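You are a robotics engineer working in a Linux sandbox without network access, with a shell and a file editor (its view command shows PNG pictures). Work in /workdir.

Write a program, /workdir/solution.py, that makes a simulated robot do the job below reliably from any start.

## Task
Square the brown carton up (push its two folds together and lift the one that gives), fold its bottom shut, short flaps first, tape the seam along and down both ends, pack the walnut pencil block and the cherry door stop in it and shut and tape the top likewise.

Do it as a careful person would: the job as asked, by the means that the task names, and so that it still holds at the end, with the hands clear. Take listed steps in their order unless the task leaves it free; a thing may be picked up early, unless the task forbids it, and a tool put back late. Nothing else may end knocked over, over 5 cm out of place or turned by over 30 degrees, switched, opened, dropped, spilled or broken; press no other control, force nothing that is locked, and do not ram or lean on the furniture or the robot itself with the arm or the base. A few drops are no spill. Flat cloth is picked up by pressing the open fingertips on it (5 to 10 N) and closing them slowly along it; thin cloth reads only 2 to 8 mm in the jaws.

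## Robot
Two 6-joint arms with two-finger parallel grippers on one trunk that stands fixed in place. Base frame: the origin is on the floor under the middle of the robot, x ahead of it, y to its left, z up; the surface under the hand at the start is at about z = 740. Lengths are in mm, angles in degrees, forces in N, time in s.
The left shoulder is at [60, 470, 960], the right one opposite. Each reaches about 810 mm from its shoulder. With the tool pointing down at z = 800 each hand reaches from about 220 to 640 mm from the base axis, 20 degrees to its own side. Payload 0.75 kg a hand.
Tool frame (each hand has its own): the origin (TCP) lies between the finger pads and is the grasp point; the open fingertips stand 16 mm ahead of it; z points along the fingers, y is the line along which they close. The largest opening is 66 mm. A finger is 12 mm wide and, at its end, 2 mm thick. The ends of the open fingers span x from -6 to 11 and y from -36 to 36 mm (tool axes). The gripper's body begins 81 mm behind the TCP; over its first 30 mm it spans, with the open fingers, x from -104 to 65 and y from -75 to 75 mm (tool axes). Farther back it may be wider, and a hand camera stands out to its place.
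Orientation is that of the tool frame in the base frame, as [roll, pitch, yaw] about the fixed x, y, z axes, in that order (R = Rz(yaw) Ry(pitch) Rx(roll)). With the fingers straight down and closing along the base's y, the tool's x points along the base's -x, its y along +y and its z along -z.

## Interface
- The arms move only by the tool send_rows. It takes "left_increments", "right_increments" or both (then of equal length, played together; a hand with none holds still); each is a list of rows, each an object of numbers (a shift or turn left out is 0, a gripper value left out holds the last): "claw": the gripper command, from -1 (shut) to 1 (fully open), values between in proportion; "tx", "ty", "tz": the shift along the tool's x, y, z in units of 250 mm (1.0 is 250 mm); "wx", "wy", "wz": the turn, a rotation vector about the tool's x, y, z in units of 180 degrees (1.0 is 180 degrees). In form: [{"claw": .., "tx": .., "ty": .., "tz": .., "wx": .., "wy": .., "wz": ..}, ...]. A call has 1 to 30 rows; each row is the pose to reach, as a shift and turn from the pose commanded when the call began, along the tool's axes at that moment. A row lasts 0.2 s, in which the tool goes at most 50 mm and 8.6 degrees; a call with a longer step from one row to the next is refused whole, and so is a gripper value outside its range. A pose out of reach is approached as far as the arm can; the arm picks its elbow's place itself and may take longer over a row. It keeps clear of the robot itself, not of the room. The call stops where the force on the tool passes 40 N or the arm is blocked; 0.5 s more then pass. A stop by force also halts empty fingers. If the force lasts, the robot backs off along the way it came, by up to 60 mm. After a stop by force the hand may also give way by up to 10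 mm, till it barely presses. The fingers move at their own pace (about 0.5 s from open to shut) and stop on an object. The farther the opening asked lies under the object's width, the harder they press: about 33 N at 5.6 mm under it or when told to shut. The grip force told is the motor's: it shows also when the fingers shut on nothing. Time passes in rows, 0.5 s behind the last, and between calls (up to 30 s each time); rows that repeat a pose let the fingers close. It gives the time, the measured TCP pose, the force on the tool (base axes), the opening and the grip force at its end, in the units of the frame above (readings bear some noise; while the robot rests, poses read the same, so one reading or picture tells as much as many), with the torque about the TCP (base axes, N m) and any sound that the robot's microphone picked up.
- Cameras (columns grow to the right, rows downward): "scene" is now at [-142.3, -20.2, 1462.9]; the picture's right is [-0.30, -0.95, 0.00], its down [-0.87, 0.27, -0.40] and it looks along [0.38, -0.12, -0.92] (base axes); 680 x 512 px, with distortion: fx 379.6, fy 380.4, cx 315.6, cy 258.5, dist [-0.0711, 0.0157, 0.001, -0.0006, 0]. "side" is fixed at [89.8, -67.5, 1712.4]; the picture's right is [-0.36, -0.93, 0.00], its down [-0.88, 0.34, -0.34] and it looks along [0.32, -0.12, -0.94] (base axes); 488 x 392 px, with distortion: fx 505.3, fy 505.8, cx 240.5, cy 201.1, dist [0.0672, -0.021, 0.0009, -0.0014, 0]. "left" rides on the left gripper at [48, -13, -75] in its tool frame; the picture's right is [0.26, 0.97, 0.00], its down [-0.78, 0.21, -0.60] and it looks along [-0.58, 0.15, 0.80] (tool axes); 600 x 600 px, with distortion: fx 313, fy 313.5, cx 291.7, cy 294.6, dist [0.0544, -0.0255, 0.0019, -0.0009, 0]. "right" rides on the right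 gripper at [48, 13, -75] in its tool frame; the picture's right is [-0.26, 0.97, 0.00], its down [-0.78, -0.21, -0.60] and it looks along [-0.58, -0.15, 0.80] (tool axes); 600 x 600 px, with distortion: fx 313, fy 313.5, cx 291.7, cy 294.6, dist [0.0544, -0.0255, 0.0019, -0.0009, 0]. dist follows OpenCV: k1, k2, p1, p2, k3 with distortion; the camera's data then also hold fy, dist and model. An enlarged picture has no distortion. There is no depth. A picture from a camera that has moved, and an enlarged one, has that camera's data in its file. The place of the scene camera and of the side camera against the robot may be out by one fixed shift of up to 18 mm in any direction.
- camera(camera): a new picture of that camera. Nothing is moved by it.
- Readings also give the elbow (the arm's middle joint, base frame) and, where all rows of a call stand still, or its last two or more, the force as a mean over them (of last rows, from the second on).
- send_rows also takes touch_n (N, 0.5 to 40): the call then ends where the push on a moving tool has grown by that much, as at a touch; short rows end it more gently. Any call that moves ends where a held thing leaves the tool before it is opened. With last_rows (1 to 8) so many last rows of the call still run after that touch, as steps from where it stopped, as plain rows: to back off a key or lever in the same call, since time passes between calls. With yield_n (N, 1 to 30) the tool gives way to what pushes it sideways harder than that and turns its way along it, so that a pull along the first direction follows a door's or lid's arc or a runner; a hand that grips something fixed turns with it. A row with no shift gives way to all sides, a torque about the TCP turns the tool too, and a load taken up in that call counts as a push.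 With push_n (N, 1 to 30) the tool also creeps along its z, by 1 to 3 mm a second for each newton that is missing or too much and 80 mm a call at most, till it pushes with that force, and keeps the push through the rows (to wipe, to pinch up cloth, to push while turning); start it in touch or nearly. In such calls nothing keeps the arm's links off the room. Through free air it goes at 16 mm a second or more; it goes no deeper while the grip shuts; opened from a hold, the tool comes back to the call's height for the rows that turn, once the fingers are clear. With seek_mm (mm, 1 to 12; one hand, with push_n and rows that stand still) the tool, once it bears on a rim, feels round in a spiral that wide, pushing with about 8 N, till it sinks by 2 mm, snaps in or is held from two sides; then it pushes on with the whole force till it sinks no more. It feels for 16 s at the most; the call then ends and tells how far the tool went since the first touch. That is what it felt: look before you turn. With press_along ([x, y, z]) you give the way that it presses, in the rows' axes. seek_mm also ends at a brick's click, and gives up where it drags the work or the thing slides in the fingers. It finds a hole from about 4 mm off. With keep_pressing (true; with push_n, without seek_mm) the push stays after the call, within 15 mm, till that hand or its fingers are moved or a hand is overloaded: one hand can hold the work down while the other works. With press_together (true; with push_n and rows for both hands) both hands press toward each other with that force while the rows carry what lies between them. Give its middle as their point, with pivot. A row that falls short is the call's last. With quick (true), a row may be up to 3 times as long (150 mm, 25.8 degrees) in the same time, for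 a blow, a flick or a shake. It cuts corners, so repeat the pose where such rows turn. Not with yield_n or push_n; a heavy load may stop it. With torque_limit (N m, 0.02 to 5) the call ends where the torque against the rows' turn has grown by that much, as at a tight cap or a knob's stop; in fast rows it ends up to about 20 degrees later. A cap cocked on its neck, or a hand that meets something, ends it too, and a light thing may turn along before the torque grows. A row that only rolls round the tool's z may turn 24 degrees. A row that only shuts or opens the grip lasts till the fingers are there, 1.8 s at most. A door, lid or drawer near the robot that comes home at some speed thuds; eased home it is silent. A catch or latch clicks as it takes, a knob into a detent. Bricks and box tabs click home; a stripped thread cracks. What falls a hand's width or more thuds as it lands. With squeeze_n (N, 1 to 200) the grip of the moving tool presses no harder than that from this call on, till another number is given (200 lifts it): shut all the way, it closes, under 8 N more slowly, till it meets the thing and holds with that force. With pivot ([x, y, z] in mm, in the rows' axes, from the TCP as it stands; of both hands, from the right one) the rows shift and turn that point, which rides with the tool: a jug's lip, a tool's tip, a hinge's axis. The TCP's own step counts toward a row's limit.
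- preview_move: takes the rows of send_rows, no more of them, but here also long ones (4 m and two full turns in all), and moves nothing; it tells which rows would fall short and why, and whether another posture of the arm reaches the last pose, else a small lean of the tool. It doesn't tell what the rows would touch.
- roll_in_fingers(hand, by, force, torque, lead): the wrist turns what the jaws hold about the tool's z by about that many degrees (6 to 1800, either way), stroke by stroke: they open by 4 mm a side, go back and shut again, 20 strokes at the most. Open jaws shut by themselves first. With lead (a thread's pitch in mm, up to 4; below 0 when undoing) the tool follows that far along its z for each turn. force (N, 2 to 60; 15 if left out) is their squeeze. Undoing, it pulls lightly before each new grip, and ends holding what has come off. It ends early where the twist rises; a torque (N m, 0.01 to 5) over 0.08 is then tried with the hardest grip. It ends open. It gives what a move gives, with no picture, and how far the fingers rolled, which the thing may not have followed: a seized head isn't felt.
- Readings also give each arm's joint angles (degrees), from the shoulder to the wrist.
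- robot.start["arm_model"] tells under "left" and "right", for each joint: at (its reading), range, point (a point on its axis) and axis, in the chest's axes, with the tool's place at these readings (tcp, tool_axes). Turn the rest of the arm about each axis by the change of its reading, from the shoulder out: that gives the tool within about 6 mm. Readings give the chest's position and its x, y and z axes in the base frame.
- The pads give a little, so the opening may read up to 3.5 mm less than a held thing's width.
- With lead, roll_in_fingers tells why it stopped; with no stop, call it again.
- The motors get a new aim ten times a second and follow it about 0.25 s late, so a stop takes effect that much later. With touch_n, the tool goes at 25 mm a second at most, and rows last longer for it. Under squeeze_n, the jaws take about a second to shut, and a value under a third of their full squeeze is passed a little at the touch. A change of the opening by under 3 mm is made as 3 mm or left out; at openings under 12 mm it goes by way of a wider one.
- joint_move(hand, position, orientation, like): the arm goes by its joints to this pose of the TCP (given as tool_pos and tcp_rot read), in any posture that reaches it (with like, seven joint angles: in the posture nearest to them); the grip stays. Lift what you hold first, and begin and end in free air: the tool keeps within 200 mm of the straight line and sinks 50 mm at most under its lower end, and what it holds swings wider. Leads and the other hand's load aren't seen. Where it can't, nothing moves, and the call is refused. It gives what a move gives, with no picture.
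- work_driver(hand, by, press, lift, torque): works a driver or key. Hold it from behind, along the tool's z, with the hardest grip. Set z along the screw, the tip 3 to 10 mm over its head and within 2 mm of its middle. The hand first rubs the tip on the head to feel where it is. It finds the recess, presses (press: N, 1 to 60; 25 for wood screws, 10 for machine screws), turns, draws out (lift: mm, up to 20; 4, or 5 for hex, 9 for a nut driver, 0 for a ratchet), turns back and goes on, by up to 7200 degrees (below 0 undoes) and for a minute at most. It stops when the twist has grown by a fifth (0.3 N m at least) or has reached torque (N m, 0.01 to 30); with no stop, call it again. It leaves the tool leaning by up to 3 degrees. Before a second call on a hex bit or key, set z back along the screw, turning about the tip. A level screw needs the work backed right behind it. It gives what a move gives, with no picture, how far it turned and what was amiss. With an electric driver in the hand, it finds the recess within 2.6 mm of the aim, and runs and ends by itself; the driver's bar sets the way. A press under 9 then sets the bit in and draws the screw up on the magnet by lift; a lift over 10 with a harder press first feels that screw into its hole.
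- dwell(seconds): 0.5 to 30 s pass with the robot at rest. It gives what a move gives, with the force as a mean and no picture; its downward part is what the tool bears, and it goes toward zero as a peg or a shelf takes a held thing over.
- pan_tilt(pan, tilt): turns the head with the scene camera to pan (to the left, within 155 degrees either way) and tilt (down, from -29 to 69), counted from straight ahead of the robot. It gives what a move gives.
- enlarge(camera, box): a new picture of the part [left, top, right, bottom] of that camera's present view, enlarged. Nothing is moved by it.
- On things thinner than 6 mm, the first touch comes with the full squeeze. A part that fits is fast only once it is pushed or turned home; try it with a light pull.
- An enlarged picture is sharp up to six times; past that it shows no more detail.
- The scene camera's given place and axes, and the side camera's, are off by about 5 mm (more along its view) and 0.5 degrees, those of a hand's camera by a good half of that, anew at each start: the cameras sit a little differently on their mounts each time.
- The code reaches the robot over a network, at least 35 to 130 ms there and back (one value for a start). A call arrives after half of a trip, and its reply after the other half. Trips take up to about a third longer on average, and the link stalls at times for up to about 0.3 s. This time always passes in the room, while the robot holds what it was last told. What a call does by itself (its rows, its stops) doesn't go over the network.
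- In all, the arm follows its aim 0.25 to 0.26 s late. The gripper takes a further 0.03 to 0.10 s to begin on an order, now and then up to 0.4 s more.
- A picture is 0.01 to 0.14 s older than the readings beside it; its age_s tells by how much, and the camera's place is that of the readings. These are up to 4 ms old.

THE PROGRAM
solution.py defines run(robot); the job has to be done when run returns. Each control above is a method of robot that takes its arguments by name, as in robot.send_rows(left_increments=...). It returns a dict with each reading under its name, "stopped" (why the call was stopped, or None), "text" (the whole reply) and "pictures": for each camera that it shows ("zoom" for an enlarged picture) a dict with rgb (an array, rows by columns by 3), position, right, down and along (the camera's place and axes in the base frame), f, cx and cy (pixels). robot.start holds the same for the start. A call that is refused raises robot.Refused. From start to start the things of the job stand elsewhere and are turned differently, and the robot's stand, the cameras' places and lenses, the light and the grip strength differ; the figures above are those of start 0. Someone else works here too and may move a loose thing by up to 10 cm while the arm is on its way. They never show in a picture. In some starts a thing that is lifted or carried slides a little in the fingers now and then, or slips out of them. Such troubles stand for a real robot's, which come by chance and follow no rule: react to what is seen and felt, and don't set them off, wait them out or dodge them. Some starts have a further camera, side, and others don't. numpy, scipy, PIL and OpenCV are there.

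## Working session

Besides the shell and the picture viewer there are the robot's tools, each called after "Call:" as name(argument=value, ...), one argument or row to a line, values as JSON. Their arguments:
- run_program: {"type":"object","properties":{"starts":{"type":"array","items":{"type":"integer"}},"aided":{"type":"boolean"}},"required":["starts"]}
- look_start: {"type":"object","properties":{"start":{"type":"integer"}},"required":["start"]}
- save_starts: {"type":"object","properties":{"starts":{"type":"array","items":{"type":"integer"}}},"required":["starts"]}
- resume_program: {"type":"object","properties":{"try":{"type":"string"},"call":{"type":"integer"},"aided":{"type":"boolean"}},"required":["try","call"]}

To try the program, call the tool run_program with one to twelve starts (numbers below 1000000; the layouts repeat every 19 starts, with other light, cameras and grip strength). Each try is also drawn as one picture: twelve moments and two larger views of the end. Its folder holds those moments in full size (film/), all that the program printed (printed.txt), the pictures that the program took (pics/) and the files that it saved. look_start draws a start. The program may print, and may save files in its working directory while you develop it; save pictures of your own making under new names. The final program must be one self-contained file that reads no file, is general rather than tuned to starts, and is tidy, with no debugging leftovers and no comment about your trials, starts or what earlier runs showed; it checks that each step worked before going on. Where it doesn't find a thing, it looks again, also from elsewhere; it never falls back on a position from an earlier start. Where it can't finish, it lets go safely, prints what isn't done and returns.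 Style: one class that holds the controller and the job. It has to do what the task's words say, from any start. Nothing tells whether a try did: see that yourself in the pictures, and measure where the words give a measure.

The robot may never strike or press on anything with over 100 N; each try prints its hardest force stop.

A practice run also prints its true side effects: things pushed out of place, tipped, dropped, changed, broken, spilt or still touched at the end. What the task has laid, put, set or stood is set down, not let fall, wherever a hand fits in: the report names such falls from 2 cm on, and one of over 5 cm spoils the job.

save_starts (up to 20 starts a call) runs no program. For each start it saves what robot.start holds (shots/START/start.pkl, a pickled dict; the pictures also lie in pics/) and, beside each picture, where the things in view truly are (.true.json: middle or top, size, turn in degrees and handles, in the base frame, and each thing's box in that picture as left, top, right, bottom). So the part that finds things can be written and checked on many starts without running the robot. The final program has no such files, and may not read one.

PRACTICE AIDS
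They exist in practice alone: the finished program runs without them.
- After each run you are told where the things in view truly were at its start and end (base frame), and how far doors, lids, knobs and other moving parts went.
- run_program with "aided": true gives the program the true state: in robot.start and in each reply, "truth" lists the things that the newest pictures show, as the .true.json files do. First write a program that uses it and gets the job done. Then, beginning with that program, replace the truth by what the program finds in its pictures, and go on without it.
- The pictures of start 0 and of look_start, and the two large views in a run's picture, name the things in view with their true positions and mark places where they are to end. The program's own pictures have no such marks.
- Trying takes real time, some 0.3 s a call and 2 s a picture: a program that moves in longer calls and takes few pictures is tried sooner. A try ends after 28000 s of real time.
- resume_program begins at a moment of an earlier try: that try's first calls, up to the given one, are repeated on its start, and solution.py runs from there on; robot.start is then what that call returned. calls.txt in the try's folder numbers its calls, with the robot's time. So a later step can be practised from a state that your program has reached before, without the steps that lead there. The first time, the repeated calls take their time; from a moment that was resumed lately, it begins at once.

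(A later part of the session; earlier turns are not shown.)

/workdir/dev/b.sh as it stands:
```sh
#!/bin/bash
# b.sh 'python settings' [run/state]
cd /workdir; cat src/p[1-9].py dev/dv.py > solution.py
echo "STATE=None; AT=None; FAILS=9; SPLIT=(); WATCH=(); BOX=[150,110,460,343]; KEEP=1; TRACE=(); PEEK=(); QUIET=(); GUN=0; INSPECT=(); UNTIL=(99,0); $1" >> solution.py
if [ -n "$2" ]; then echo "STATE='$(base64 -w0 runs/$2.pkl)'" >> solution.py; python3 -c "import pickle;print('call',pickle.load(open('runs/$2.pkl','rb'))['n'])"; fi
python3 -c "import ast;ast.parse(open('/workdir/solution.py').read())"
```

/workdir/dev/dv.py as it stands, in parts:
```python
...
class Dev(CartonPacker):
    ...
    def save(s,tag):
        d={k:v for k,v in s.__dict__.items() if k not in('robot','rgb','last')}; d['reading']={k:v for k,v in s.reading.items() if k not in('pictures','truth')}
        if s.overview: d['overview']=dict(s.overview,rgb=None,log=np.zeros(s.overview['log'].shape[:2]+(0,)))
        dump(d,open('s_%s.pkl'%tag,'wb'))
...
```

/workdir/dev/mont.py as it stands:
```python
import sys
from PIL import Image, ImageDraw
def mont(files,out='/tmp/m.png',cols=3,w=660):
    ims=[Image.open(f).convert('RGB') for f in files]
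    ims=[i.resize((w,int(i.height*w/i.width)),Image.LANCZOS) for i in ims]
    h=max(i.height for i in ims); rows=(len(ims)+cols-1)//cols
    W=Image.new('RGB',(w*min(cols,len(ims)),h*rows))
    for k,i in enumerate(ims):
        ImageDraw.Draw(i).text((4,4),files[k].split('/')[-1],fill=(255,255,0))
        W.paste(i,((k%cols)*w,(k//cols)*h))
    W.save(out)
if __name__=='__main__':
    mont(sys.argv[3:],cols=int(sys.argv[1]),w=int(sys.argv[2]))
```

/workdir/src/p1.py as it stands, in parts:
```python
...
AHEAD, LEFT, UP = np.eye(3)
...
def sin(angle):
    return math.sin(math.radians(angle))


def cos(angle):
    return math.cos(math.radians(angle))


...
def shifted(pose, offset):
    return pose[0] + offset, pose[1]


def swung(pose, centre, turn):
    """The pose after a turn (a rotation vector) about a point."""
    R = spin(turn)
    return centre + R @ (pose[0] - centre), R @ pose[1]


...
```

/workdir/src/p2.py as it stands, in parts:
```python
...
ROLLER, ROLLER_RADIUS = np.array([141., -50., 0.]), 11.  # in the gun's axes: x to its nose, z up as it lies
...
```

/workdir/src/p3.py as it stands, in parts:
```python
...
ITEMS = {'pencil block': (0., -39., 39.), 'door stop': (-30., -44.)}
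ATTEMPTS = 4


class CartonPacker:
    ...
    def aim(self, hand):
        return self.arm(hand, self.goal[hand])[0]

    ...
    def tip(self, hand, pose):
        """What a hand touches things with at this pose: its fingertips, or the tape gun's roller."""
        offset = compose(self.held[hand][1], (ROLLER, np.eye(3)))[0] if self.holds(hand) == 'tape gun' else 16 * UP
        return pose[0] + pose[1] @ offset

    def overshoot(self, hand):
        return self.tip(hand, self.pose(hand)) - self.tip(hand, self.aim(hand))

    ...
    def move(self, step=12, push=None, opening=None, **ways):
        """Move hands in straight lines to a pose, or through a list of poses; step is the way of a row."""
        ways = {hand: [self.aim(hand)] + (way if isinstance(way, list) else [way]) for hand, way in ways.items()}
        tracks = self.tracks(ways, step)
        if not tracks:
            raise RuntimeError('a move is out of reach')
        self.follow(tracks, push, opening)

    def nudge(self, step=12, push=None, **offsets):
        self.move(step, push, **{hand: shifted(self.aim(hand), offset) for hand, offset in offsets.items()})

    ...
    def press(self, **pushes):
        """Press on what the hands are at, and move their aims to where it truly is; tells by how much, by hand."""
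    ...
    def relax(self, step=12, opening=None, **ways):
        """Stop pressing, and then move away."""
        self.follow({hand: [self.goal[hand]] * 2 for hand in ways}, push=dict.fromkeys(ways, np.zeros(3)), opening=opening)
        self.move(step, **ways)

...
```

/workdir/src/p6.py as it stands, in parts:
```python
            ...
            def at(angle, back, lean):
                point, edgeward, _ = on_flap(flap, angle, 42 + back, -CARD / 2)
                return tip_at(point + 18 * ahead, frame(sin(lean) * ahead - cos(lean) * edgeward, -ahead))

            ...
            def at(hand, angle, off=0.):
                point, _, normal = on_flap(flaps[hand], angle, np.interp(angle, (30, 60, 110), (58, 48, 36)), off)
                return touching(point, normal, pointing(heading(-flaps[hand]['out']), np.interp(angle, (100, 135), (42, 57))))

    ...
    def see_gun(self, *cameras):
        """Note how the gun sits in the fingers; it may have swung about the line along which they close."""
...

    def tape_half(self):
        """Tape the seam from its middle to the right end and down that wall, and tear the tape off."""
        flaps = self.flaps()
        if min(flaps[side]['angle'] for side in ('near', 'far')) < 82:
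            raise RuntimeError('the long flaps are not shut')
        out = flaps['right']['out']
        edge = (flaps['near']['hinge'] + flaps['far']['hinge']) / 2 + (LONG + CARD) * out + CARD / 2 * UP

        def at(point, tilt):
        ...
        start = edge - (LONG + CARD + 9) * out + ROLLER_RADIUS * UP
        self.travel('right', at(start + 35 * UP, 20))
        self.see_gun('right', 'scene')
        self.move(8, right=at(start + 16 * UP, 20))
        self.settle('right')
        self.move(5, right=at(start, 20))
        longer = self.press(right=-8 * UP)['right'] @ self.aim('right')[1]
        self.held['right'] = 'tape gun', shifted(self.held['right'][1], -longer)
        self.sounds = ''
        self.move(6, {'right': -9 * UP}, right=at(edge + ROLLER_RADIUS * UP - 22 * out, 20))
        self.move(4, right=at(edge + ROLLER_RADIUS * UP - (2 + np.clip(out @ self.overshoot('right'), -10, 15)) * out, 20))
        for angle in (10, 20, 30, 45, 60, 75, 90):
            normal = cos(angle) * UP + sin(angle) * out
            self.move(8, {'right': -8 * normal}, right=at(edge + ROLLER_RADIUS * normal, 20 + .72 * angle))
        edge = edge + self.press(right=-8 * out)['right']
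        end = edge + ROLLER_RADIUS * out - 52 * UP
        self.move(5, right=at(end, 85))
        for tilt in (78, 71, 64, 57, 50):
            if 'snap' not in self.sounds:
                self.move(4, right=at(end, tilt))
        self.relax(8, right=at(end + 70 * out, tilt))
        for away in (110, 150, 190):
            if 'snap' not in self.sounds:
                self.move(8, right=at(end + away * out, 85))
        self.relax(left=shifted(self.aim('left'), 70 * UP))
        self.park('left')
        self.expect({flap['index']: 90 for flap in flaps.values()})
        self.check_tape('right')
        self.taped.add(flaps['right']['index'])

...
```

```bash
cd /workdir; cat src/p7.py; cat dev/dv.py; cat dev/lg.sh dev/gl.sh
```

```text
    # ------------------------------------------------------------ packing

    @staticmethod
    def taking(item, along, height, turn, dip=90, lean=0):
        """The poses above and at an item for a grip across it; turn is from its length to where the fingers point."""
        position, R = item['pose']
        bearing = heading(R[:, 0]) + turn
        axes = spin(lean * toward(bearing)) @ pointing(bearing, dip)
        hold = tip_at((position + along * R[:, 0]) * LEVEL + (TABLE + height + 6 * cos(dip)) * UP, axes)
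        return [shifted(hold, 30 * UP - 25 * axes[:, 2]), hold]

    def packing_grip(self, item):
        """The right hand's way to a grip from straight above at an item's end; None if it has none with room to spare."""
        name = item['name']
        way = self.choose('right', (self.taking(item, end, 23, 180 * (end < 0)) for end in ITEMS[name][1:]), (name,), FULL_OPENING)
        return way if way and self.ease('right', way, (name,), FULL_OPENING) > .6 else None

    def handy_places(self, item):
        """Poses on the table at which the right hand can take an item for packing."""
        others, (position, R) = self.thing_boxes(item['name']) + [BASE_PLATE], item['pose']
        for x, y in sorted(itertools.product(range(250, 351, 20), range(-20, 121, 20)), key=lambda at: math.dist(at, (270, 40))):
            for turn in sorted(range(-180, 180, 30), key=abs):
                moved = dict(item, pose=(np.array([x, y, position[2]]), spin(turn * UP) @ R))
                if distance([skin(boxes_of(moved))], others)[0] > 25 and self.packing_grip(moved):
                    yield moved['pose']

    def hand_over(self, item):
        """Set an item down within the right hand's reach."""
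        name, balance, places = item['name'], ITEMS[item['name']][0], list(itertools.islice(self.handy_places(item), 24))
        slants = sorted(itertools.product((90, 70, 55, 42), (0, 10, -10, 20, -20), (0, 10, -10, 20, -20)),
                        key=lambda s: (90 - s[0]) / 3 + abs(s[1]) + 1.3 * abs(s[2]))
        for least, hand, (dip, skew, lean), turn in itertools.product((.7, .2), HANDS, slants, (0, 180)):
            way = self.taking(item, balance, 13, turn + skew, dip, lean)
            if self.ease(hand, way, (name, 'table'), FULL_OPENING) < least:
                continue
            hold = compose(invert(item['pose']), self.taking(item, balance, 13, turn, dip)[1])
            ends = ([shifted(end, 50 * UP), end] for place in places for end in [compose(place, hold)])
            end = self.choose(hand, ends, (name, 'table'), FULL_OPENING)
            if end:
                break
        else:
            return self.slide_out(item)
        self.pick(hand, name, way, FULL_OPENING, 26, 50, balance * AHEAD)
        self.nudge(10, **{hand: 45 * UP})
        self.set_down(hand, end[1])

    def slide_out(self, item):
        """Pull an item that no hand can take toward the open table, under the shut fingertips."""
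        name, (position, R) = item['name'], item['pose']
        cloud, others = skin(boxes_of(item)), self.thing_boxes(name) + [BASE_PLATE]

        def merit(shift):
            room = distance([cloud + share * shift for share in np.linspace(0, 1, 8)], others, 80.)
            return room[-1] - .4 * norm((position + shift - (330, 110, 0)) * LEVEL) - 500 * (room.min() < min(room[0], 12) - 4)

        shift = max((far * toward(bearing) for bearing in range(0, 360, 15) for far in (60, 110)), key=merit)
        top = position + min(ITEMS[name][0] * 1.4, 0) * R[:, 0] + 18 * UP
        for hand in HANDS:
            way = self.choose(hand, ([touching(point, UP, pointing(bearing, dip)) for point in (top + 40 * UP, top, top + shift, top + shift + 40 * UP)]
                                     for dip in (80, 68, 55, 42) for bearing in range(-150, 151, 20)), (name, 'table'), 0)
            if way:
                break
        else:
            raise RuntimeError('the %s is out of reach' % name)
        self.travel(hand, way[0], 0)
        self.still_there(name)
        self.move(8, **{hand: way[1]})
        felt = self.press(**{hand: -9 * UP})[hand]
        self.move(8, **{hand: shifted(way[2], felt)})
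        self.things[name] = dict(item, pose=shifted(item['pose'], shift))
        self.relax(**{hand: way[3]})
        self.park(hand)

    def set_down(self, hand, pose):
        """Bring a held item to the table with the hand at about this pose, and let go."""
        name, held = self.held[hand]
        item = dict(self.things[name], pose=compose(pose, held))
        pose = compose(grounded(item)['pose'], invert(held))
        self.travel(hand, shifted(pose, 45 * UP))
        self.move(7, {hand: -3 * UP}, **{hand: pose})
        self.held[hand] = None
        self.relax(12, {hand: FULL_OPENING}, **{hand: [pose, pose, shifted(pose, 45 * UP - 30 * pose[1][:, 2])]})
        self.park(hand)

    def lower_in(self, name):
        """Lower the held item into the carton, beside what is in it, till its free end rests on the bottom.
        The hand only just fits between the flaps, so it goes in at the middle and then to the side."""
        flaps = self.flaps()
        far, left, wall = flaps['far']['out'], flaps['left']['out'], flaps['far']['hinge'] * LEVEL + TABLE * UP
        taken = sum((self.things[other]['pose'][0] - wall) @ left for other in self.packed)
        first, last = -np.sign(taken) * np.array([16, 22]) if self.packed else (0, 26)
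        way = [tip_at(wall - 37 * far + aside * left + height * UP, pointing(heading(far), 68))
               for aside, height in ((first, 265), (first, 92), (last, 84), (last, 63))]
        self.travel('right', way[0])
        self.still_there('carton')
        self.move(10, right=way[1])
        self.settle('right')
        self.move(5, right=way[2:])
        self.held['right'] = None
        self.grip(right=FULL_OPENING)
        self.move(12, right=way[2::-1])

    def lies_inside(self, name):
        """Look into the carton with the right hand's camera."""
        carton = self.find('carton')
        middle = middle_of(carton) * LEVEL + TABLE * UP
        self.travel('right', tip_at(middle + 215 * UP, pointing(heading(mouth(carton)['far']['out']), 105)), FULL_OPENING, False)
        view = self.view('right')
        walls = project(view['lens'], self.camera_pose(view), skin(boxes_of(carton)[:4]))
        view['log'] = view['log'] - np.median(sample(view['log'], walls[None]), axis=1)
        for other in self.packed:  # paint it out, or it may pass for this one
            pixels = project(view['lens'], self.camera_pose(view), np.vstack(corners_of(self.things[other])))
            hull = cv2.convexHull(np.rint(pixels).astype(np.int32))
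            cv2.polylines(cv2.fillConvexPoly(view['log'], hull, (0, 0, 0)), [hull], True, (0, 0, 0), 5)
        guesses = [dict(guess, pose=shifted(guess['pose'], 2 * CARD * UP), colour=shaded_wood) for guess in ways_to_lie(name, *middle[:2], 0)]
        return self.search(guesses, (32, 80), SEARCH[name][2], view, tilt=4.)

    def pack(self):
        """Put the items into the carton, the nearer one first."""
        for name in sorted(set(ITEMS) - self.packed, key=lambda name: self.things[name]['pose'][0][0]):
            if name in self.lifted and self.lies_inside(name):
                self.packed.add(name)
                continue
            self.park()
            self.find('carton')
            for _ in range(4):
                way = self.packing_grip(self.find(name, shift=12., turn=8.))
                if way:
                    break
                self.hand_over(self.things[name])
            else:
                raise RuntimeError('the %s does not come within reach' % name)
            self.pick('right', name, way, FULL_OPENING, 26, 50)
            self.lifted.add(name)
            self.nudge(10, right=50 * UP)
            self.lower_in(name)
            if not self.lies_inside(name):
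                raise RuntimeError('the %s is not in the carton' % name)
            self.packed.add(name)
        for name in ITEMS:
            self.things.pop(name, None)
        self.park()


import pickle, base64, traceback, time
from PIL import Image
np.set_printoptions(precision=1,suppress=True,linewidth=220)
TRUE={'carton':'brown carton','pencil block':'walnut pencil block','door stop':'cherry door stop','tape gun':'red tape gun','leaflet':'carton leaflet'}
FL=['brown carton left wall']+['brown carton %s %s flap'%(w,e) for e in('bottom','top') for w in('front','back','left','right')]
def ii(v): return str(np.rint(np.asarray(v,float)).astype(int).tolist()).replace(' ','')
class Pk(pickle.Pickler):
    def reducer_override(s,o):
        return (str,('fn',)) if o is shaded_wood else NotImplemented
def dump(o,f): Pk(f).dump(o); f.close()
class Dev(CartonPacker):
    def __init__(s,robot):
        s.n=0; s.truth={}; s.at=(0,0); s.rgb=None; s.k=0
        super().__init__(robot)
        if STATE:
            s.__dict__.update(pickle.loads(base64.b64decode(STATE))); s.at=AT or s.at
    def call(s,control,**a):
        s.n+=1; old=s.sounds; r=super().call(control,**a)
        if s.sounds!=old and old[-30:]!=s.sounds[-30:]: print('   ',s.n,s.sounds[len(old):][:80])
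        for o in r.get('truth') or []: s.truth[o['name']]=dict(o,n=s.n)
        if control in('camera','enlarge'): s.rgb=r['pictures']['zoom' if control=='enlarge' else a['camera']]['rgb']
        if r.get('stopped'): print('STOP',s.n,r['stopped'])
        return r
    def view(s,*a,**k):
        v=super().view(*a,**k); v['rgb']=s.rgb; return v
    def overlay(s,v,th,name):
        im=v['rgb'].copy(); p=probe(v,lambda x,_:(th,s.camera_pose(v)),np.zeros(1),np.ones((1,1)))
        if p:
            for uv,t,h in zip(p['pixels'],p['along'],polish([p],np.zeros(1),1.5)[2]):
                a,b=[tuple(((uv+k*t)*16).astype(int).tolist()) for k in(-2,2)]; cv2.line(im,a,b,(0,255,255) if h>.3 else (255,0,255),1,cv2.LINE_AA,4)
        cv2.putText(im,name,(5,20),0,.6,(255,255,0),2); Image.fromarray(im).save('v%s.jpg'%name,quality=88)
    def fitted(s,views,thing,spread):
        r=super().fitted(views,thing,spread); s.last=(views,)+r; return r
    def err(s,th):
        T=s.truth; name=th['name']; t=T.get(TRUE[name])
        if name=='carton':
            P=part_poses(th); e=[P[k][0]-T['brown carton %s wall'%w]['centre'] for k,w in((1,'back'),(2,'left'),(3,'right')) if T.get('brown carton %s wall'%w,{}).get('n',-9)>=s.n-2]
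            return 'at %s yaw %d bends %s true %s err %s'%(ii(middle_of(th)),heading(th['pose'][1][:,0]),ii(th['bends']),s.angles(),' '.join(map(ii,e[-2:])))
        return 'at %s yaw %d'%(ii(th['pose'][0]),heading(th['pose'][1][:,0]))+(' err %s %d tilt %d/%d'%(ii(th['pose'][0]-t['centre']),wrap(heading(th['pose'][1][:,0])-t['yaw'],180),math.degrees(math.acos(np.clip(th['pose'][1][2,2],-1,1))),t['tilt']) if t and t['n']>=s.n-2 else '')
    def brief(s):
        if not WATCH: return s.angles()
        return ' '.join('%s y%d t%d'%(ii(t['centre']),t['yaw'],t.get('tilt',0)) for w in WATCH for t in [s.truth.get(TRUE.get(w,w))] if t and t['n']>=s.n)
    def angles(s): return '['+','.join(str(round(s.truth[k]['now'])) if k in s.truth and s.truth[k]['n']>=s.n-2 else '?' for k in FL)+']'
    def see(s,name,*a,**k):
        guess=s.things[name]; ok=super().see(name,*a,**k); views,th,m=s.last
        if KEEP and (k.get('flaps',0)>5 or not ok): dump(dict(views=[dict(v,log=None) for v in views],guess=guess,k=k,errors=s.errors,true=s.angles()),open('k%04d.pkl'%s.n,'wb'))
        print('  %d see %s %.2f%s'%(s.n,name,m,'' if ok else ' FAIL'),s.err(th))
        for v in views: s.overlay(v,th,'%04d%s'%(s.n,v['camera'][0]))
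        return ok
    def search(s,guesses,reach,turns,view,**k):
        ok=super().search(guesses,reach,turns,view,**k); name=guesses[0]['name']
        print('  %d search %s %s'%(s.n,name,'%.2f '%s.fitted([view],s.things[name],s.slack(s.things[name],.1,.1,.1,.1))[1]+s.err(s.things[name]) if ok else 'FAIL'))
        if view['camera']!='scene' or not ok:
            dump(dict(views=[dict(view,log=None)],guesses=guesses,errors=s.errors,things=s.things),open('q%04d.pkl'%s.n,'wb')); s.overlay(view,s.things[name] if ok else guesses[0],'%04d%s'%(s.n,view['camera'][0]))
        return ok
    def see_gun(s,*a):
        F=s.fitted; best=[]
        def fitted(*b): r=F(*b); best.append((b[0],)+r); return r
        s.fitted=fitted
        try: super().see_gun(*a)
        finally:
            del s.fitted; s.last=max(best,key=lambda b:b[2])
            th=s.last[1]; print('  %d held %.2f'%(s.n,s.last[2]),s.err(th),'in tool',ii(s.held['right'][1][0]),ii(turn_of(s.held['right'][1][1])),'pivot %d'%s.gun_pivot(),'across %d'%compose(invert(s.held['right'][1]),(PADS,np.eye(3)))[0][2],'dip %d'%math.degrees(math.asin(-th['pose'][1][2,0])),'roller',ii(compose(th['pose'],(ROLLER,np.eye(3)))[0]))
            for v in s.last[0]: s.overlay(v,th,'%04d%s'%(s.n,v['camera'][0]))
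    def calibrate(s,c):
        super().calibrate(c); print('  cal',s.errors[:15],s.errors[15:30],s.errors[30:]); print('  ',s.err(s.things['carton']))
    def follow(s,tracks,push=None,opening=None):
        super().follow(tracks,push,opening)
        if s.step_name in TRACE and sys._getframe(1).f_code.co_name not in('settle',)+(() if 'travel' in PEEK else ('travel',)):
            f=sys._getframe(1)
            while f.f_code.co_name in('move','nudge','bear','grip','relax','press','grasp'): f=f.f_back
            if f.f_code.co_name in QUIET: return
            if GUN and s.holds('right')=='tape gun':
                h=s.held['right']
                try: s.see_gun('right','scene')
                except RuntimeError: pass
                s.held['right']=h
            if PEEK and f.f_code.co_name in PEEK:
                s.call('enlarge',camera='scene',box=BOX); Image.fromarray(s.rgb).save('p%04d.jpg'%s.n,quality=88)
            print('    %d %s:%d'%(s.n,f.f_code.co_name,f.f_lineno-f.f_code.co_firstlineno),*['%s%s o%s F%s w%.1f'%(h[0].upper(),ii(s.tip(h,s.pose(h))),ii(s.overshoot(h)),ii(s.reading[h+'_ft_force']),s.width(h)) for h in tracks],s.brief() if PEEK and f.f_code.co_name in PEEK else '')
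    def move(s,step=12,push=None,opening=None,**ways):
        if sys._getframe(1).f_code.co_name in SPLIT and all(isinstance(w,list) for w in ways.values()):
            for k in range(max(map(len,ways.values()))):
                super().move(step,push,opening,**{h:w[k] for h,w in ways.items()})
        else: super().move(step,push,opening,**ways)
    def save(s,tag):
        d={k:v for k,v in s.__dict__.items() if k not in('robot','rgb','last')}; d['reading']={k:v for k,v in s.reading.items() if k not in('pictures','truth')}
        if s.overview: d['overview']=dict(s.overview,rgb=None,log=np.zeros(s.overview['log'].shape[:2]+(0,)))
        dump(d,open('s_%s.pkl'%tag,'wb'))
    def go(s):
        fails=0
        for i,(words,*steps) in enumerate(s.plan()):
            for attempt in range(ATTEMPTS):
                try:
                    for j,step in enumerate(steps):
                        if (i,j)<s.at: continue
                        s.at=(i,j); s.step_name=getattr(step,'func',step).__name__; s.save('%d_%d%s'%(i,j,'abcd'[attempt].strip('a'))); print('== %d_%d %s call %d t %.0f cpu %.0f'%(i,j,s.step_name,s.n,s.reading['clock'],time.process_time()))
                        if (i,j)>=UNTIL: return
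                        step()
                    break
                except (RuntimeError,s.robot.Refused) as e:
                    s.call('camera',camera='scene'); Image.fromarray(s.rgb).save('fail%04d.jpg'%s.n); fails+=1
                    s.log.append('!! %d %d_%d %s %s %s'%(s.n,i,j,str(e)[:90],' '.join('%s:%d'%(t.name,t.lineno) for t in traceback.extract_tb(e.__traceback__)[1:4]),s.angles())); print(s.log[-1])
                    s.at=(i,0); s.save('fail%d'%s.n)
                    if fails>FAILS: return
                    s.step_name='back_off'; s.back_off()
            else: return
        s.at=(99,0); s.save('end')
    def inspect(s,*hands):
        for h in hands:
            f=mouth(s.things['carton']); m=middle_of(s.things['carton']); out=f[h]['out']; R=pointing(heading(-out),30)
            s.travel(h,tip_at(m+(LONG+70)*out+75*UP,R),FULL_OPENING,False); s.call('camera',camera=h); Image.fromarray(s.rgb).save('wall%04d.jpg'%s.n,quality=90); s.park(h)
    def report(s):
        print('\n'*3+'.'*1500); print(*s.log,sep='\n'); print('== end at',s.at,'call',s.n,'t %.0f'%s.reading['clock'])
import sys
def run(robot):
    d=Dev(robot); d.log=[]
    try: d.go(); d.inspect(*INSPECT)
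    except Exception: d.log.append(traceback.format_exc()[-700:])
    d.report()
#!/bin/bash
# lg.sh RUN from to : compact log between call numbers
python3 - "$@" <<'P'
import sys,re
r,a,b=sys.argv[1],int(sys.argv[2]),int(sys.argv[3]); n=0
for l in open('/workdir/runs/%s/printed.txt'%r):
    if l.startswith('....'): break
    m=re.match(r'\s*(?:!! |STOP )?(\d+) ',l) or re.search(r'call (\d+)',l)
    if m: n=int(m[1])
    if a<=n<=b and l.strip(): print(re.sub(r' +',' ',l.rstrip()).replace('see carton','C').replace('bends ','').replace(' at ',' ')[:170])
P
#!/bin/bash
sed -n '/tape_half call/,/return_gun call/p' runs/$1/printed.txt | grep -v "see carton" | sed -e 's/ at .*in tool/ T/' -e 's/tape_half//' | tr -s ' ' | awk '/held/{h=$0; sub(/.*pivot/,"pv",h); t=$6; next} {print $0, t, h; h="";t=""}' | cut -c1-140
```

```bash
cd /workdir; dev/gl.sh 086_start114 | head -50; for r in 112 127 113; do echo $r; grep -n "heard\|== 1[4-7]_\|== [79]_[34]" runs/084_start$r/printed.txt | cut -c1-100 | head -60; done
```

```text
== 7_4 call 330 t 709 cpu 3  
 340 :15 R[388,-145,945] o[1,0,-1] F[6,4,0] w21.6  [0,-85,1] pv 94 across -5 dip 69 roller [389,-144,945]
 345 :17 R[387,-145,931] o[0,-1,1] F[5,3,-1] w21.6  [0,-85,1] pv 94 across -5 dip 70 roller [388,-145,930]
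 346 heard: rip  
 348 :18 R[387,-147,931] o[0,-3,1] F[4,3,4] w21.6  [0,-85,1] pv 94 across -4 dip 70 roller [387,-147,930]
 349 heard: rip, rip, rip  
 351 :21 R[380,-240,931] o[-3,-1,1] F[4,2,6] w21.6  [0,-85,1] pv 94 across -5 dip 69 roller [380,-240,930]
 354 :22 R[378,-267,925] o[-5,-7,-5] F[2,1,-3] w21.6  [1,-86,1] pv 94 across -4 dip 71 roller [378,-266,924]
 357 :25 R[379,-269,923] o[-3,-6,-7] F[4,1,-2] w21.6  [1,-86,1] pv 94 across -4 dip 64 roller [379,-269,921]
 360 :25 R[378,-269,923] o[-4,-3,-6] F[3,0,-2] w21.6  [1,-86,1] pv 94 across -3 dip 56 roller [378,-269,921]
 363 :25 R[378,-269,924] o[-4,-1,-5] F[-1,1,-2] w21.6  [2,-86,1] pv 93 across -2 dip 49 roller [378,-270,921]
 366 :25 R[377,-268,923] o[-5,1,-4] F[0,-2,-3] w21.9  [3,-86,0] pv 94 across -3 dip 40 roller [377,-273,917]
 369 :25 R[378,-267,921] o[-4,5,-4] F[0,-1,-2] w22.1  [4,-86,-1] pv 94 across -3 dip 31 roller [377,-275,909]
 372 :25 R[380,-266,920] o[-2,7,-2] F[1,-1,-3] w22.5  [5,-86,-3] pv 94 across -3 dip 21 roller [380,-275,901]
 375 :25 R[382,-267,919] o[0,6,0] F[-2,-2,-3] w22.8  [4,-86,-4] pv 93 across -1 dip 11 roller [382,-271,896]
 378 :26 R[381,-267,920] o[-1,6,1] F[-2,0,-3] w23.0  [5,-86,-4] pv 93 across -2 dip 11 roller [382,-272,895]
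 379 heard: rip  
 381 :26 R[383,-264,919] o[1,2,0] F[2,-7,-6] w23.0  [6,-86,-4] pv 94 across -3 dip 12 roller [384,-271,893]
 384 :26 R[385,-263,919] o[3,1,0] F[1,-7,-5] w23.0  [5,-86,-4] pv 93 across -2 dip 11 roller [386,-268,896]
 385 heard: rip  
 387 :28 R[386,-264,867] o[4,0,0] F[-2,-7,-1] w23.0  [6,-86,-4] pv 94 across -3 dip 12 roller [386,-271,841]
 390 :31 R[387,-262,868] o[4,2,1] F[2,-6,-6] w23.0  [6,-86,-3] pv 94 across -3 dip 18 roller [386,-272,843]
 393 :31 R[385,-260,871] o[2,5,4] F[2,-6,-6] w23.0  [6,-86,-3] pv 94 across -3 dip 25 roller [384,-272,847]
 396 :31 R[386,-258,875] o[3,7,8] F[0,-3,-7] w23.0  [6,-86,-4] pv 94 across -3 dip 31 roller [385,-272,852]
 399 :31 R[386,-255,877] o[4,10,10] F[0,-4,-6] w23.0  [6,-86,-4] pv 94 across -3 dip 38 roller [385,-271,856]
 402 :31 R[387,-252,879] o[5,13,12] F[1,-4,-6] w23.0  [3,-83,-1] pv 96 across -2 dip 41 roller [376,-259,868]
 405 :32 R[383,-264,868] o[1,0,1] F[0,0,-6] w23.0  [6,-86,-3] pv 94 across -3 dip 46 roller [382,-283,849]
 408 :32 R[379,-336,866] o[0,-2,-1] F[-4,3,-6] w23.0  [6,-86,-4] pv 94 across -3 dip 47 roller [379,-355,848]
 409 heard: snap  
 411 :35 R[384,-375,865] o[7,-1,-2] F[-2,3,-3] w23.0  [5,-86,-4] pv 93 across -1 dip 12 roller [385,-379,841]
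 414 :36 L[390,-75,923] o[0,2,1] F[-3,4,2] w65.5  [5,-86,-4] pv 93 across -1 dip 12 roller [385,-379,842]
 417 :36 L[392,-74,991] o[2,3,-2] F[1,0,-3] w65.5  [5,-86,-4] pv 93 across -1 dip 12 roller [385,-380,842]
== 8_0 return_gun call 421 t 837 cpu 52  
112
69:== 7_3 take_gun call 305 t 711 cpu 40
74:== 7_4 tape_half call 318 t 732 cpu 41
77:    329 heard: rip
78:    331 heard: rip, rip, rip
79:    335 heard: rip
80:    339 heard: rip
81:    342 heard: snap
103:== 9_3 tape_half call 429 t 964 cpu 51
106:    438 heard: rip
107:    440 heard: rip, rip, rip
108:    444 heard: rip
109:    446 heard: rip
110:    451 heard: snap
156:== 14_0 fold_near_flap call 666 t 1496 cpu 96
159:== 14_1 fold_far_flap call 683 t 1539 cpu 101
161:== 14_2 shut_long_flaps call 696 t 1569 cpu 103
164:== 14_3 take_gun call 717 t 1610 cpu 107
169:== 14_4 tape_half call 731 t 1632 cpu 109
172:    740 heard: rip
173:    742 heard: rip, rip, rip
174:    748 heard: rip
175:    749 heard: rip, snap, rip
176:    750 heard: rip
178:== 15_0 return_gun call 757 t 1683 cpu 113
180:    760 heard: snap
182:== 16_0 face_untaped_end call 770 t 1719 cpu 118
191:== 16_1 shut_long_flaps call 822 t 1842 cpu 121
194:== 16_2 take_gun call 831 t 1858 cpu 121
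199:== 16_3 tape_half call 845 t 1877 cpu 124
202:    858 heard: rip, rip, rip
203:    864 heard: rip
204:    865 heard: rip, snap, rip
206:== 17_0 return_gun call 873 t 1929 cpu 126
208:    876 heard: snap
127
69:== 7_3 take_gun call 312 t 706 cpu 41
75:== 7_4 tape_half call 324 t 727 cpu 43
78:    336 heard: rip
79:    337 heard: rip, rip, rip
80:    343 heard: rip
81:    344 heard: rip
82:    347 heard: snap
86:    357 heard: thud
121:== 9_3 tape_half call 488 t 1035 cpu 59
124:    502 heard: rip
125:    503 heard: rip, rip, rip
126:    509 heard: rip
127:    511 heard: rip
128:    514 heard: snap
132:    524 heard: thud
193:== 14_0 fold_near_flap call 787 t 1678 cpu 117
196:== 14_1 fold_far_flap call 803 t 1719 cpu 122
198:== 14_2 shut_long_flaps call 813 t 1746 cpu 124
201:== 14_3 take_gun call 833 t 1784 cpu 128
206:== 14_4 tape_half call 843 t 1803 cpu 130
209:    854 heard: rip
210:    855 heard: rip, rip, rip
211:    859 heard: rip
212:    862 heard: rip, snap, rip
214:== 15_0 return_gun call 870 t 1855 cpu 134
216:    873 heard: snap
218:== 16_0 face_untaped_end call 884 t 1894 cpu 141
227:== 16_1 shut_long_flaps call 933 t 2012 cpu 144
230:== 16_2 take_gun call 943 t 2028 cpu 145
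235:== 16_3 tape_half call 954 t 2045 cpu 147
238:    962 heard: rip
239:    964 heard: rip, rip, rip
240:    970 heard: rip
241:    971 heard: rip, snap, rip
243:== 17_0 return_gun call 979 t 2095 cpu 150
245:    982 heard: snap
113
66:== 7_3 take_gun call 286 t 655 cpu 39
72:== 7_4 tape_half call 299 t 676 cpu 42
75:    310 heard: rip
76:    311 heard: rip
77:    312 heard: rip, rip, rip
78:    318 heard: rip
79:    320 heard: rip
80:    323 heard: snap
156:== 9_3 tape_half call 584 t 1152 cpu 88
159:    596 heard: rip
160:    598 heard: rip, rip, rip
161:    604 heard: rip
162:    606 heard: rip
163:    609 heard: snap
211:== 14_0 fold_near_flap call 828 t 1708 cpu 142
214:== 14_1 fold_far_flap call 842 t 1748 cpu 146
216:== 14_2 shut_long_flaps call 855 t 1779 cpu 149
219:== 14_3 take_gun call 875 t 1819 cpu 152
225:== 14_4 tape_half call 888 t 1840 cpu 155
228:    899 heard: rip
229:    900 heard: rip, rip, rip
230:    901 heard: rip
231:    909 heard: snap
233:== 15_0 return_gun call 915 t 1894 cpu 159
237:== 15_0 return_gun call 927 t 1920 cpu 162
248:== 16_0 face_untaped_end call 955 t 1976 cpu 169
259:== 16_1 shut_long_flaps call 1024 t 2123 cpu 173
262:== 16_2 take_gun call 1034 t 2139 cpu 173
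268:== 16_3 tape_half call 1048 t 2159 cpu 176
271:    1061 heard: rip
272:    1063 heard: rip, rip, rip
273:    1064 heard: rip
274:    1072 heard: snap
276:== 17_0 return_gun call 1078 t 2216 cpu 179
280:== 17_0 return_gun call 1090 t 2243 cpu 182
```

```bash
cd /workdir; ls runs/084_start112 | grep -v "^v\|^k\|^s_\|^q" | head; ls runs/084_start112/pics | head -8; python3 - <<'P'
from PIL import Image
im=Image.open('start0/pics/000_side.png'); print(im.size)
import glob
fs=sorted(glob.glob('runs/084_start112/pics/*zoom*'))[:3]; print(fs)
P
```

```text
calls.txt
film
film.png
pics
printed.txt
solution.py
000_left.json
000_left.png
000_right.json
000_right.png
000_scene.json
000_scene.png
000_side.json
000_side.png
(488, 392)
['runs/084_start112/pics/010_zoom.json', 'runs/084_start112/pics/010_zoom.png', 'runs/084_start112/pics/012_zoom.json']
```

View /workdir/runs/084_start112/pics/010_zoom.png

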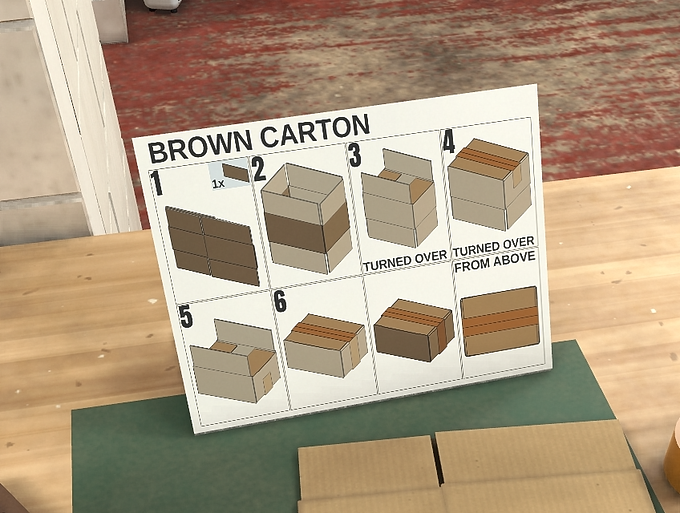

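```bash
cd /workdir; python3 - <<'P'
from PIL import Image
im=Image.open('runs/084_start112/pics/010_zoom.png')
a=im.crop((440,125,545,240)).resize((420,460),Image.LANCZOS); b=im.crop((180,300,460,415)).resize((1120,460),Image.LANCZOS)
m=Image.new('RGB',(1540,460)); m.paste(a,(0,0)); m.paste(b,(420,0)); m.resize((1155,345),Image.LANCZOS).save('/tmp/m.png')
P
```

```text
(no output)
```

View /tmp/m.png

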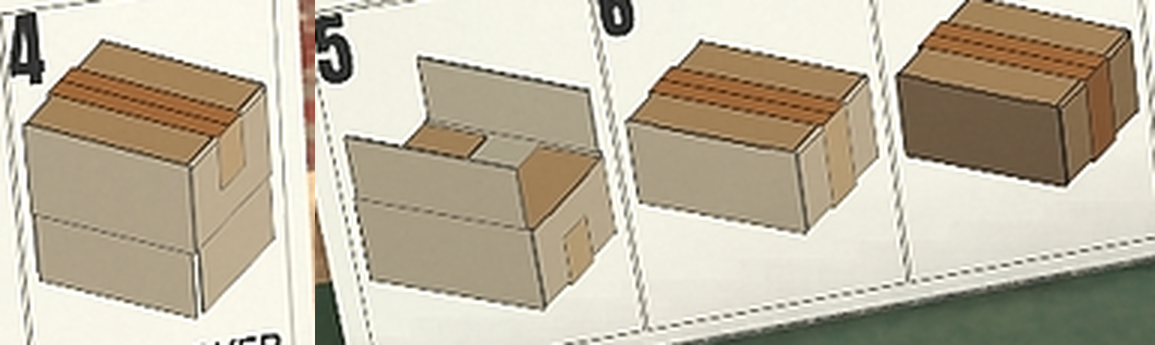

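```bash
cd /workdir; cp -r src /tmp/src_bak_088; python3 - <<'P'
import re
def sub(f,a,b):
    s=open(f).read(); assert s.count(a)==1,(f,a,s.count(a)); open(f,'w').write(s.replace(a,b))
f='src/p6.py'
s=open(f).read()
a=s.index("        self.sounds = ''\n        self.move(6, {'right': -9 * UP}"); b=s.index("        self.relax(left=shifted(self.aim('left'), 70 * UP))")
s=s[:a]+'''        self.move(6, {'right': -9 * UP}, right=at(edge + ROLLER_RADIUS * UP - 22 * out, 20))
        self.move(4, right=at(edge + ROLLER_RADIUS * UP - (5 + np.clip(out @ self.overshoot('right'), -10, 15)) * out, 20))
        for angle in (20, 45, 70, 90):
            normal = cos(angle) * UP + sin(angle) * out
            self.move(8, {'right': -8 * normal}, right=at(edge + ROLLER_RADIUS * normal, 20 + .72 * angle))
        self.press(right=-8 * out)
        self.see_gun('right', 'scene')  # held level, it sags in the fingers
        self.nudge(5, right=((edge - self.tip('right', self.aim('right')))[2] - TAIL) * UP)
        self.tear_off(out)
'''+s[b:]
s=s.replace('''    def tape_half(self):''','''    def tear_off(self, out):
        """Draw the level gun away from the wall till the tape parts, and let it hang again."""
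        self.sounds = ''
        self.relax(8, right=shifted(self.aim('right'), 125 * out))
        for _ in range(2):
            if 'snap' not in self.sounds:
                self.nudge(8, right=35 * out)
        roller = self.tip('right', self.aim('right'))
        self.move(14, right=shifted(swung(self.aim('right'), roller, 60 * np.cross(out, UP)), 30 * UP))

    def tape_half(self):''')
open(f,'w').write(s)
sub('src/p3.py',"ATTEMPTS = 4\n","TAIL = 58.  # how far the tape goes down an end wall, as on the leaflet\nATTEMPTS = 4\n")
P
dev/b.sh "FAILS=0; TRACE=('tape_half',); GUN=1; INSPECT=('right',); UNTIL=(15,1)" 084_start112/s_14_3
```

```text
call 717
```

Call:
resume_program(
  try="084_start112",
  call=717,
  aided=true,
)

```text
start 112: the program ran to its end; ended at 1758 s after 103 calls; force stops 0; side effects: none; picture: runs/088_start112/film.png
truly, at the start (base frame, mm): brown carton middle [473.0, -161.0, 742.0], turned -96.0 degrees; walnut pencil block middle [560.0, 239.0, 759.0], turned 33.0 degrees; brown carton inside top [429.0, -156.0, 818.0], turned -96.0 degrees; cherry door stop middle [387.0, 183.0, 757.0], turned -175.0 degrees; brown carton front bottom flap middle [385.0, -152.0, 742.0], turned to 0.0 degrees (shut 90.0, open 0.0); brown carton left bottom flap middle [392.0, -122.0, 748.0], turned to 0.0 degrees (shut 90.0, open 0.0); brown carton back bottom flap middle [369.0, -301.0, 751.0], turned to 0.0 degrees (shut 90.0, open 0.0); brown carton left wall middle [477.0, -131.0, 748.0], turned to 2.0 degrees (shut 90.0, open 0.0); brown carton back wall middle [458.0, -310.0, 751.0], turned to 178.0 degrees (shut 90.0, open 0.0); brown carton left top flap middle [561.0, -140.0, 748.0], turned to 0.0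 degrees (shut 90.0, open 0.0); brown carton front top flap middle [562.0, -171.0, 742.0], turned to 0.0 degrees (shut 90.0, open 0.0); brown carton back top flap middle [546.0, -320.0, 751.0], turned to 0.0 degrees (shut 90.0, open 0.0); red tape gun middle [446.0, -501.0, 769.0], turned -15.0 degrees; carton leaflet middle [760.0, -169.0, 873.0], turned -87.0 degrees
truly, at the end (base frame, mm): brown carton middle [312.0, -154.0, 792.0], turned 88.0 degrees; walnut pencil block middle [398.0, -176.0, 765.0], turned 173.0 degrees; brown carton inside top [389.0, -157.0, 748.0], turned 88.0 degrees; cherry door stop middle [398.0, -133.0, 763.0], turned 178.0 degrees; red tape gun middle [452.0, -490.0, 769.0], turned -10.0 degrees; brown carton left wall middle [386.0, -262.0, 792.0], turned to 88.9 degrees (shut 90.0, open 0.0); brown carton left top flap middle [387.0, -224.0, 839.0], turned to 90.0 degrees (shut 90.0, open 0.0); blue buffing cloth middle [651.0, 405.0, 758.0], its own corners [[542.0, 376.0, 741.0], [650.0, 402.0, 741.0], [771.0, 472.0, 741.0], [674.0, 341.0, 741.0]], 26% lying open; brown carton right wall middle [393.0, -49.0, 792.0], turned to 88.9 degrees (shut 90.0, open 0.0)
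truly, parts that move: brown carton front bottom flap turns from 90 (shut) to 0 (open) degrees: 0 at the start, -4.3 to 90.3 on the way, 90 at the end; brown carton left bottom flap turns from 90 (shut) to 0 (open) degrees: 0 at the start, 0 to 137.4 on the way, 89.7 at the end; brown carton back bottom flap turns from 90 (shut) to 0 (open) degrees: 0 at the start, -14.1 to 90.4 on the way, 90 at the end; brown carton left wall turns from 90 (shut) to 0 (open) degrees: 2 at the start, 2 to 135 on the way, 88.9 at the end; brown carton back wall turns from 90 (shut) to 0 (open) degrees: 178 at the start, 45 to 178 on the way, 91.1 at the end; brown carton left top flap turns from 90 (shut) to 0 (open) degrees: 0 at the start, -0.4 to 131.5 on the way, 90 at the end; brown carton front top flap turns from 90 (shut) to 0 (open) degrees: 0 at the start, -3.1 to 90.3 on the way, 90.3 at the end; brown carton back top flap turns from 90 (shut) to 0 (open) degrees: 0 at the start, -12.7 to 90.3 on the way, 90.3 at the end
cross 0 dip 71 roller [387,-401,817]
    793 tear_off:8 R[386,-404,819] o[2,0,1] F[1,0,-6] w22.9 
  796 held 0.64 at [387,-399,966] yaw 87 err [0,1,-2] -1 tilt 89/90 in tool [13,7,106] [6,-82,-3] pivot 97 across -1 dip 71 roller [387,-402,816]
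    796 tape_half:29 L[388,-77,851] o[0,2,0] F[-2,2,3] w65.5 
  799 held 0.65 at [387,-399,967] yaw 87 err [-1,1,-2] 0 tilt 89/89 in tool [13,7,106] [6,-82,-3] pivot 97 across -1 dip 71 roller [388,-402,817]
    799 tape_half:29 L[389,-79,921] o[1,0,0] F[0,0,-2] w65.5 
  802 see carton 0.70 at [388,-155,793] yaw 88 bends [89,90,90,91,90,90,90,90,90] true [89,90,90,90,?,90,90,90,90] err [-1,0,0] [-2,0,1]
== 15_0 return_gun call 803 t 1719 cpu 30
  805 held 0.64 at [388,-399,968] yaw 86 err [-1,1,-3] 0 tilt 89/89 in tool [13,7,106] [6,-82,-3] pivot 97 across -1 dip 71 roller [390,-403,819]
  815 see tape gun 0.65 at [452,-491,768] yaw -9 err [0,-1,-1] 0 tilt 0/0
== 16_0 face_untaped_end call 815 t 1743 cpu 32



............................................................................................................................................................................................................................................................................................................................................................................................................................................................................................................................................................................................................................................................................................................................................................................................................................................................................................................................................................................................................................................................................................................................................................................................................................................................................................................................................................................................................................................................................................................................................................

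== end at (16, 0) call 820 t 1758
```

```bash
cd /workdir; dev/gl.sh 088_start112 | head -40; ls runs/088_start112/wall*
```

```text
== 14_4 call 732 t 1632 cpu 4  
 743 :15 R[389,-144,875] o[1,1,3] F[2,1,-2] w21.8  [1,-83,1] pv 97 across 0 dip 69 roller [389,-144,874]
 749 :17 R[389,-145,857] o[2,1,1] F[4,4,-2] w21.8  [0,-82,1] pv 97 across 0 dip 69 roller [387,-144,857]
 750 heard: rip  
 752 :18 R[387,-148,854] o[0,-2,-2] F[3,3,2] w21.8  [0,-82,1] pv 97 across 0 dip 70 roller [387,-148,854]
 755 :18 R[387,-150,854] o[0,-4,0] F[4,2,5] w21.8  [1,-82,1] pv 97 across -1 dip 70 roller [387,-150,853]
 756 heard: rip, rip, rip  
 758 :20 R[383,-241,856] o[-3,0,0] F[2,2,4] w21.8  [0,-83,1] pv 97 across 0 dip 69 roller [383,-241,855]
 761 :21 R[382,-266,853] o[-4,-8,-3] F[1,0,-4] w21.8  [0,-82,1] pv 97 across 1 dip 70 roller [380,-266,850]
 764 :24 R[378,-272,847] o[-8,-5,-8] F[3,0,-4] w21.8  [1,-82,1] pv 97 across 0 dip 56 roller [377,-271,844]
 767 :24 R[381,-268,849] o[-5,2,-4] F[0,0,-2] w22.1  [2,-83,-1] pv 97 across 1 dip 40 roller [380,-275,840]
 770 :24 R[380,-266,848] o[-6,8,-1] F[-3,1,-4] w22.6  [6,-82,-3] pv 98 across -2 dip 25 roller [380,-277,825]
 771 heard: rip  
 773 :24 R[385,-270,844] o[-1,4,-1] F[-3,-3,-2] w22.9  [6,-82,-4] pv 98 across -2 dip 12 roller [385,-278,814]
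 776 :25 R[385,-270,844] o[-1,4,-1] F[-2,-1,-3] w22.9  [6,-82,-4] pv 98 across -2 dip 12 roller [386,-279,815]
 779 :25 R[388,-270,842] o[2,0,-3] F[2,-9,-7] w22.9  [6,-82,-4] pv 98 across -2 dip 12 roller [389,-279,812]
 782 heard: rip, snap, rip [7,-82,-4] pv 98 across -2 dip 12 roller [388,-279,812]
 784 :27 R[389,-278,787] o[4,1,0] F[-2,-5,-1] w22.9  [6,-82,-4] pv 98 across -3 dip 12 roller [390,-278,787]
 787 tear_off:3 R[389,-278,783] o[3,0,-4] F[-2,1,-3] w22.9  [6,-82,-4] pv 98 across -3 dip 12 roller [389,-278,783]
 788 heard: snap  
 790 tear_off:3 R[388,-404,782] o[4,0,-5] F[-3,4,-2] w22.9  [6,-82,-4] pv 98 across -3 dip 12 roller [387,-404,783]
 793 tear_off:8 R[386,-404,819] o[2,0,1] F[1,0,-6] w22.9  [6,-83,-4] pv 97 across 0 dip 71 roller [387,-401,817]
 796 :29 L[388,-77,851] o[0,2,0] F[-2,2,3] w65.5  [6,-82,-3] pv 97 across -1 dip 71 roller [387,-402,816]
 799 :29 L[389,-79,921] o[1,0,0] F[0,0,-2] w65.5  [6,-82,-3] pv 97 across -1 dip 71 roller [388,-402,817]
== 15_0 return_gun call 803 t 1719 cpu 30  
runs/088_start112/wall0818.jpg
```

View /workdir/runs/088_start112/wall0818.jpg

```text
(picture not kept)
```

```bash
cd /workdir; ls runs/088_start112/v07[2-8]*s.jpg | tr '\n' ' '; python3 dev/mont.py 2 620 runs/088_start112/v0719s.jpg runs/088_start112/v0784s.jpg 2>&1 | tail -1
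python3 - <<'P'
s=open('/workdir/src/p6.py').read()
open('/tmp/p6_keep.py','w').write(s)
a="        self.nudge(5, right=((edge - self.tip('right', self.aim('right')))[2] - TAIL) * UP)\n"
s=s.replace(a,"        for _ in range(10):\n            self.nudge(4, right=-4*UP)\n")
open('/workdir/src/p6.py','w').write(s)
P
dev/b.sh "FAILS=0; TRACE=('tape_half',); UNTIL=(15,0)" 088_start112/s_14_4; cp /tmp/p6_keep.py src/p6.py
```

```text
runs/088_start112/v0722s.jpg runs/088_start112/v0733s.jpg runs/088_start112/v0740s.jpg runs/088_start112/v0743s.jpg runs/088_start112/v0749s.jpg runs/088_start112/v0752s.jpg runs/088_start112/v0755s.jpg runs/088_start112/v0758s.jpg runs/088_start112/v0761s.jpg runs/088_start112/v0764s.jpg runs/088_start112/v0767s.jpg runs/088_start112/v0770s.jpg runs/088_start112/v0773s.jpg runs/088_start112/v0776s.jpg runs/088_start112/v0779s.jpg runs/088_start112/v0781s.jpg runs/088_start112/v0784s.jpg runs/088_start112/v0787s.jpg FileNotFoundError: [Errno 2] No such file or directory: 'runs/088_start112/v0719s.jpg'
call 732
```

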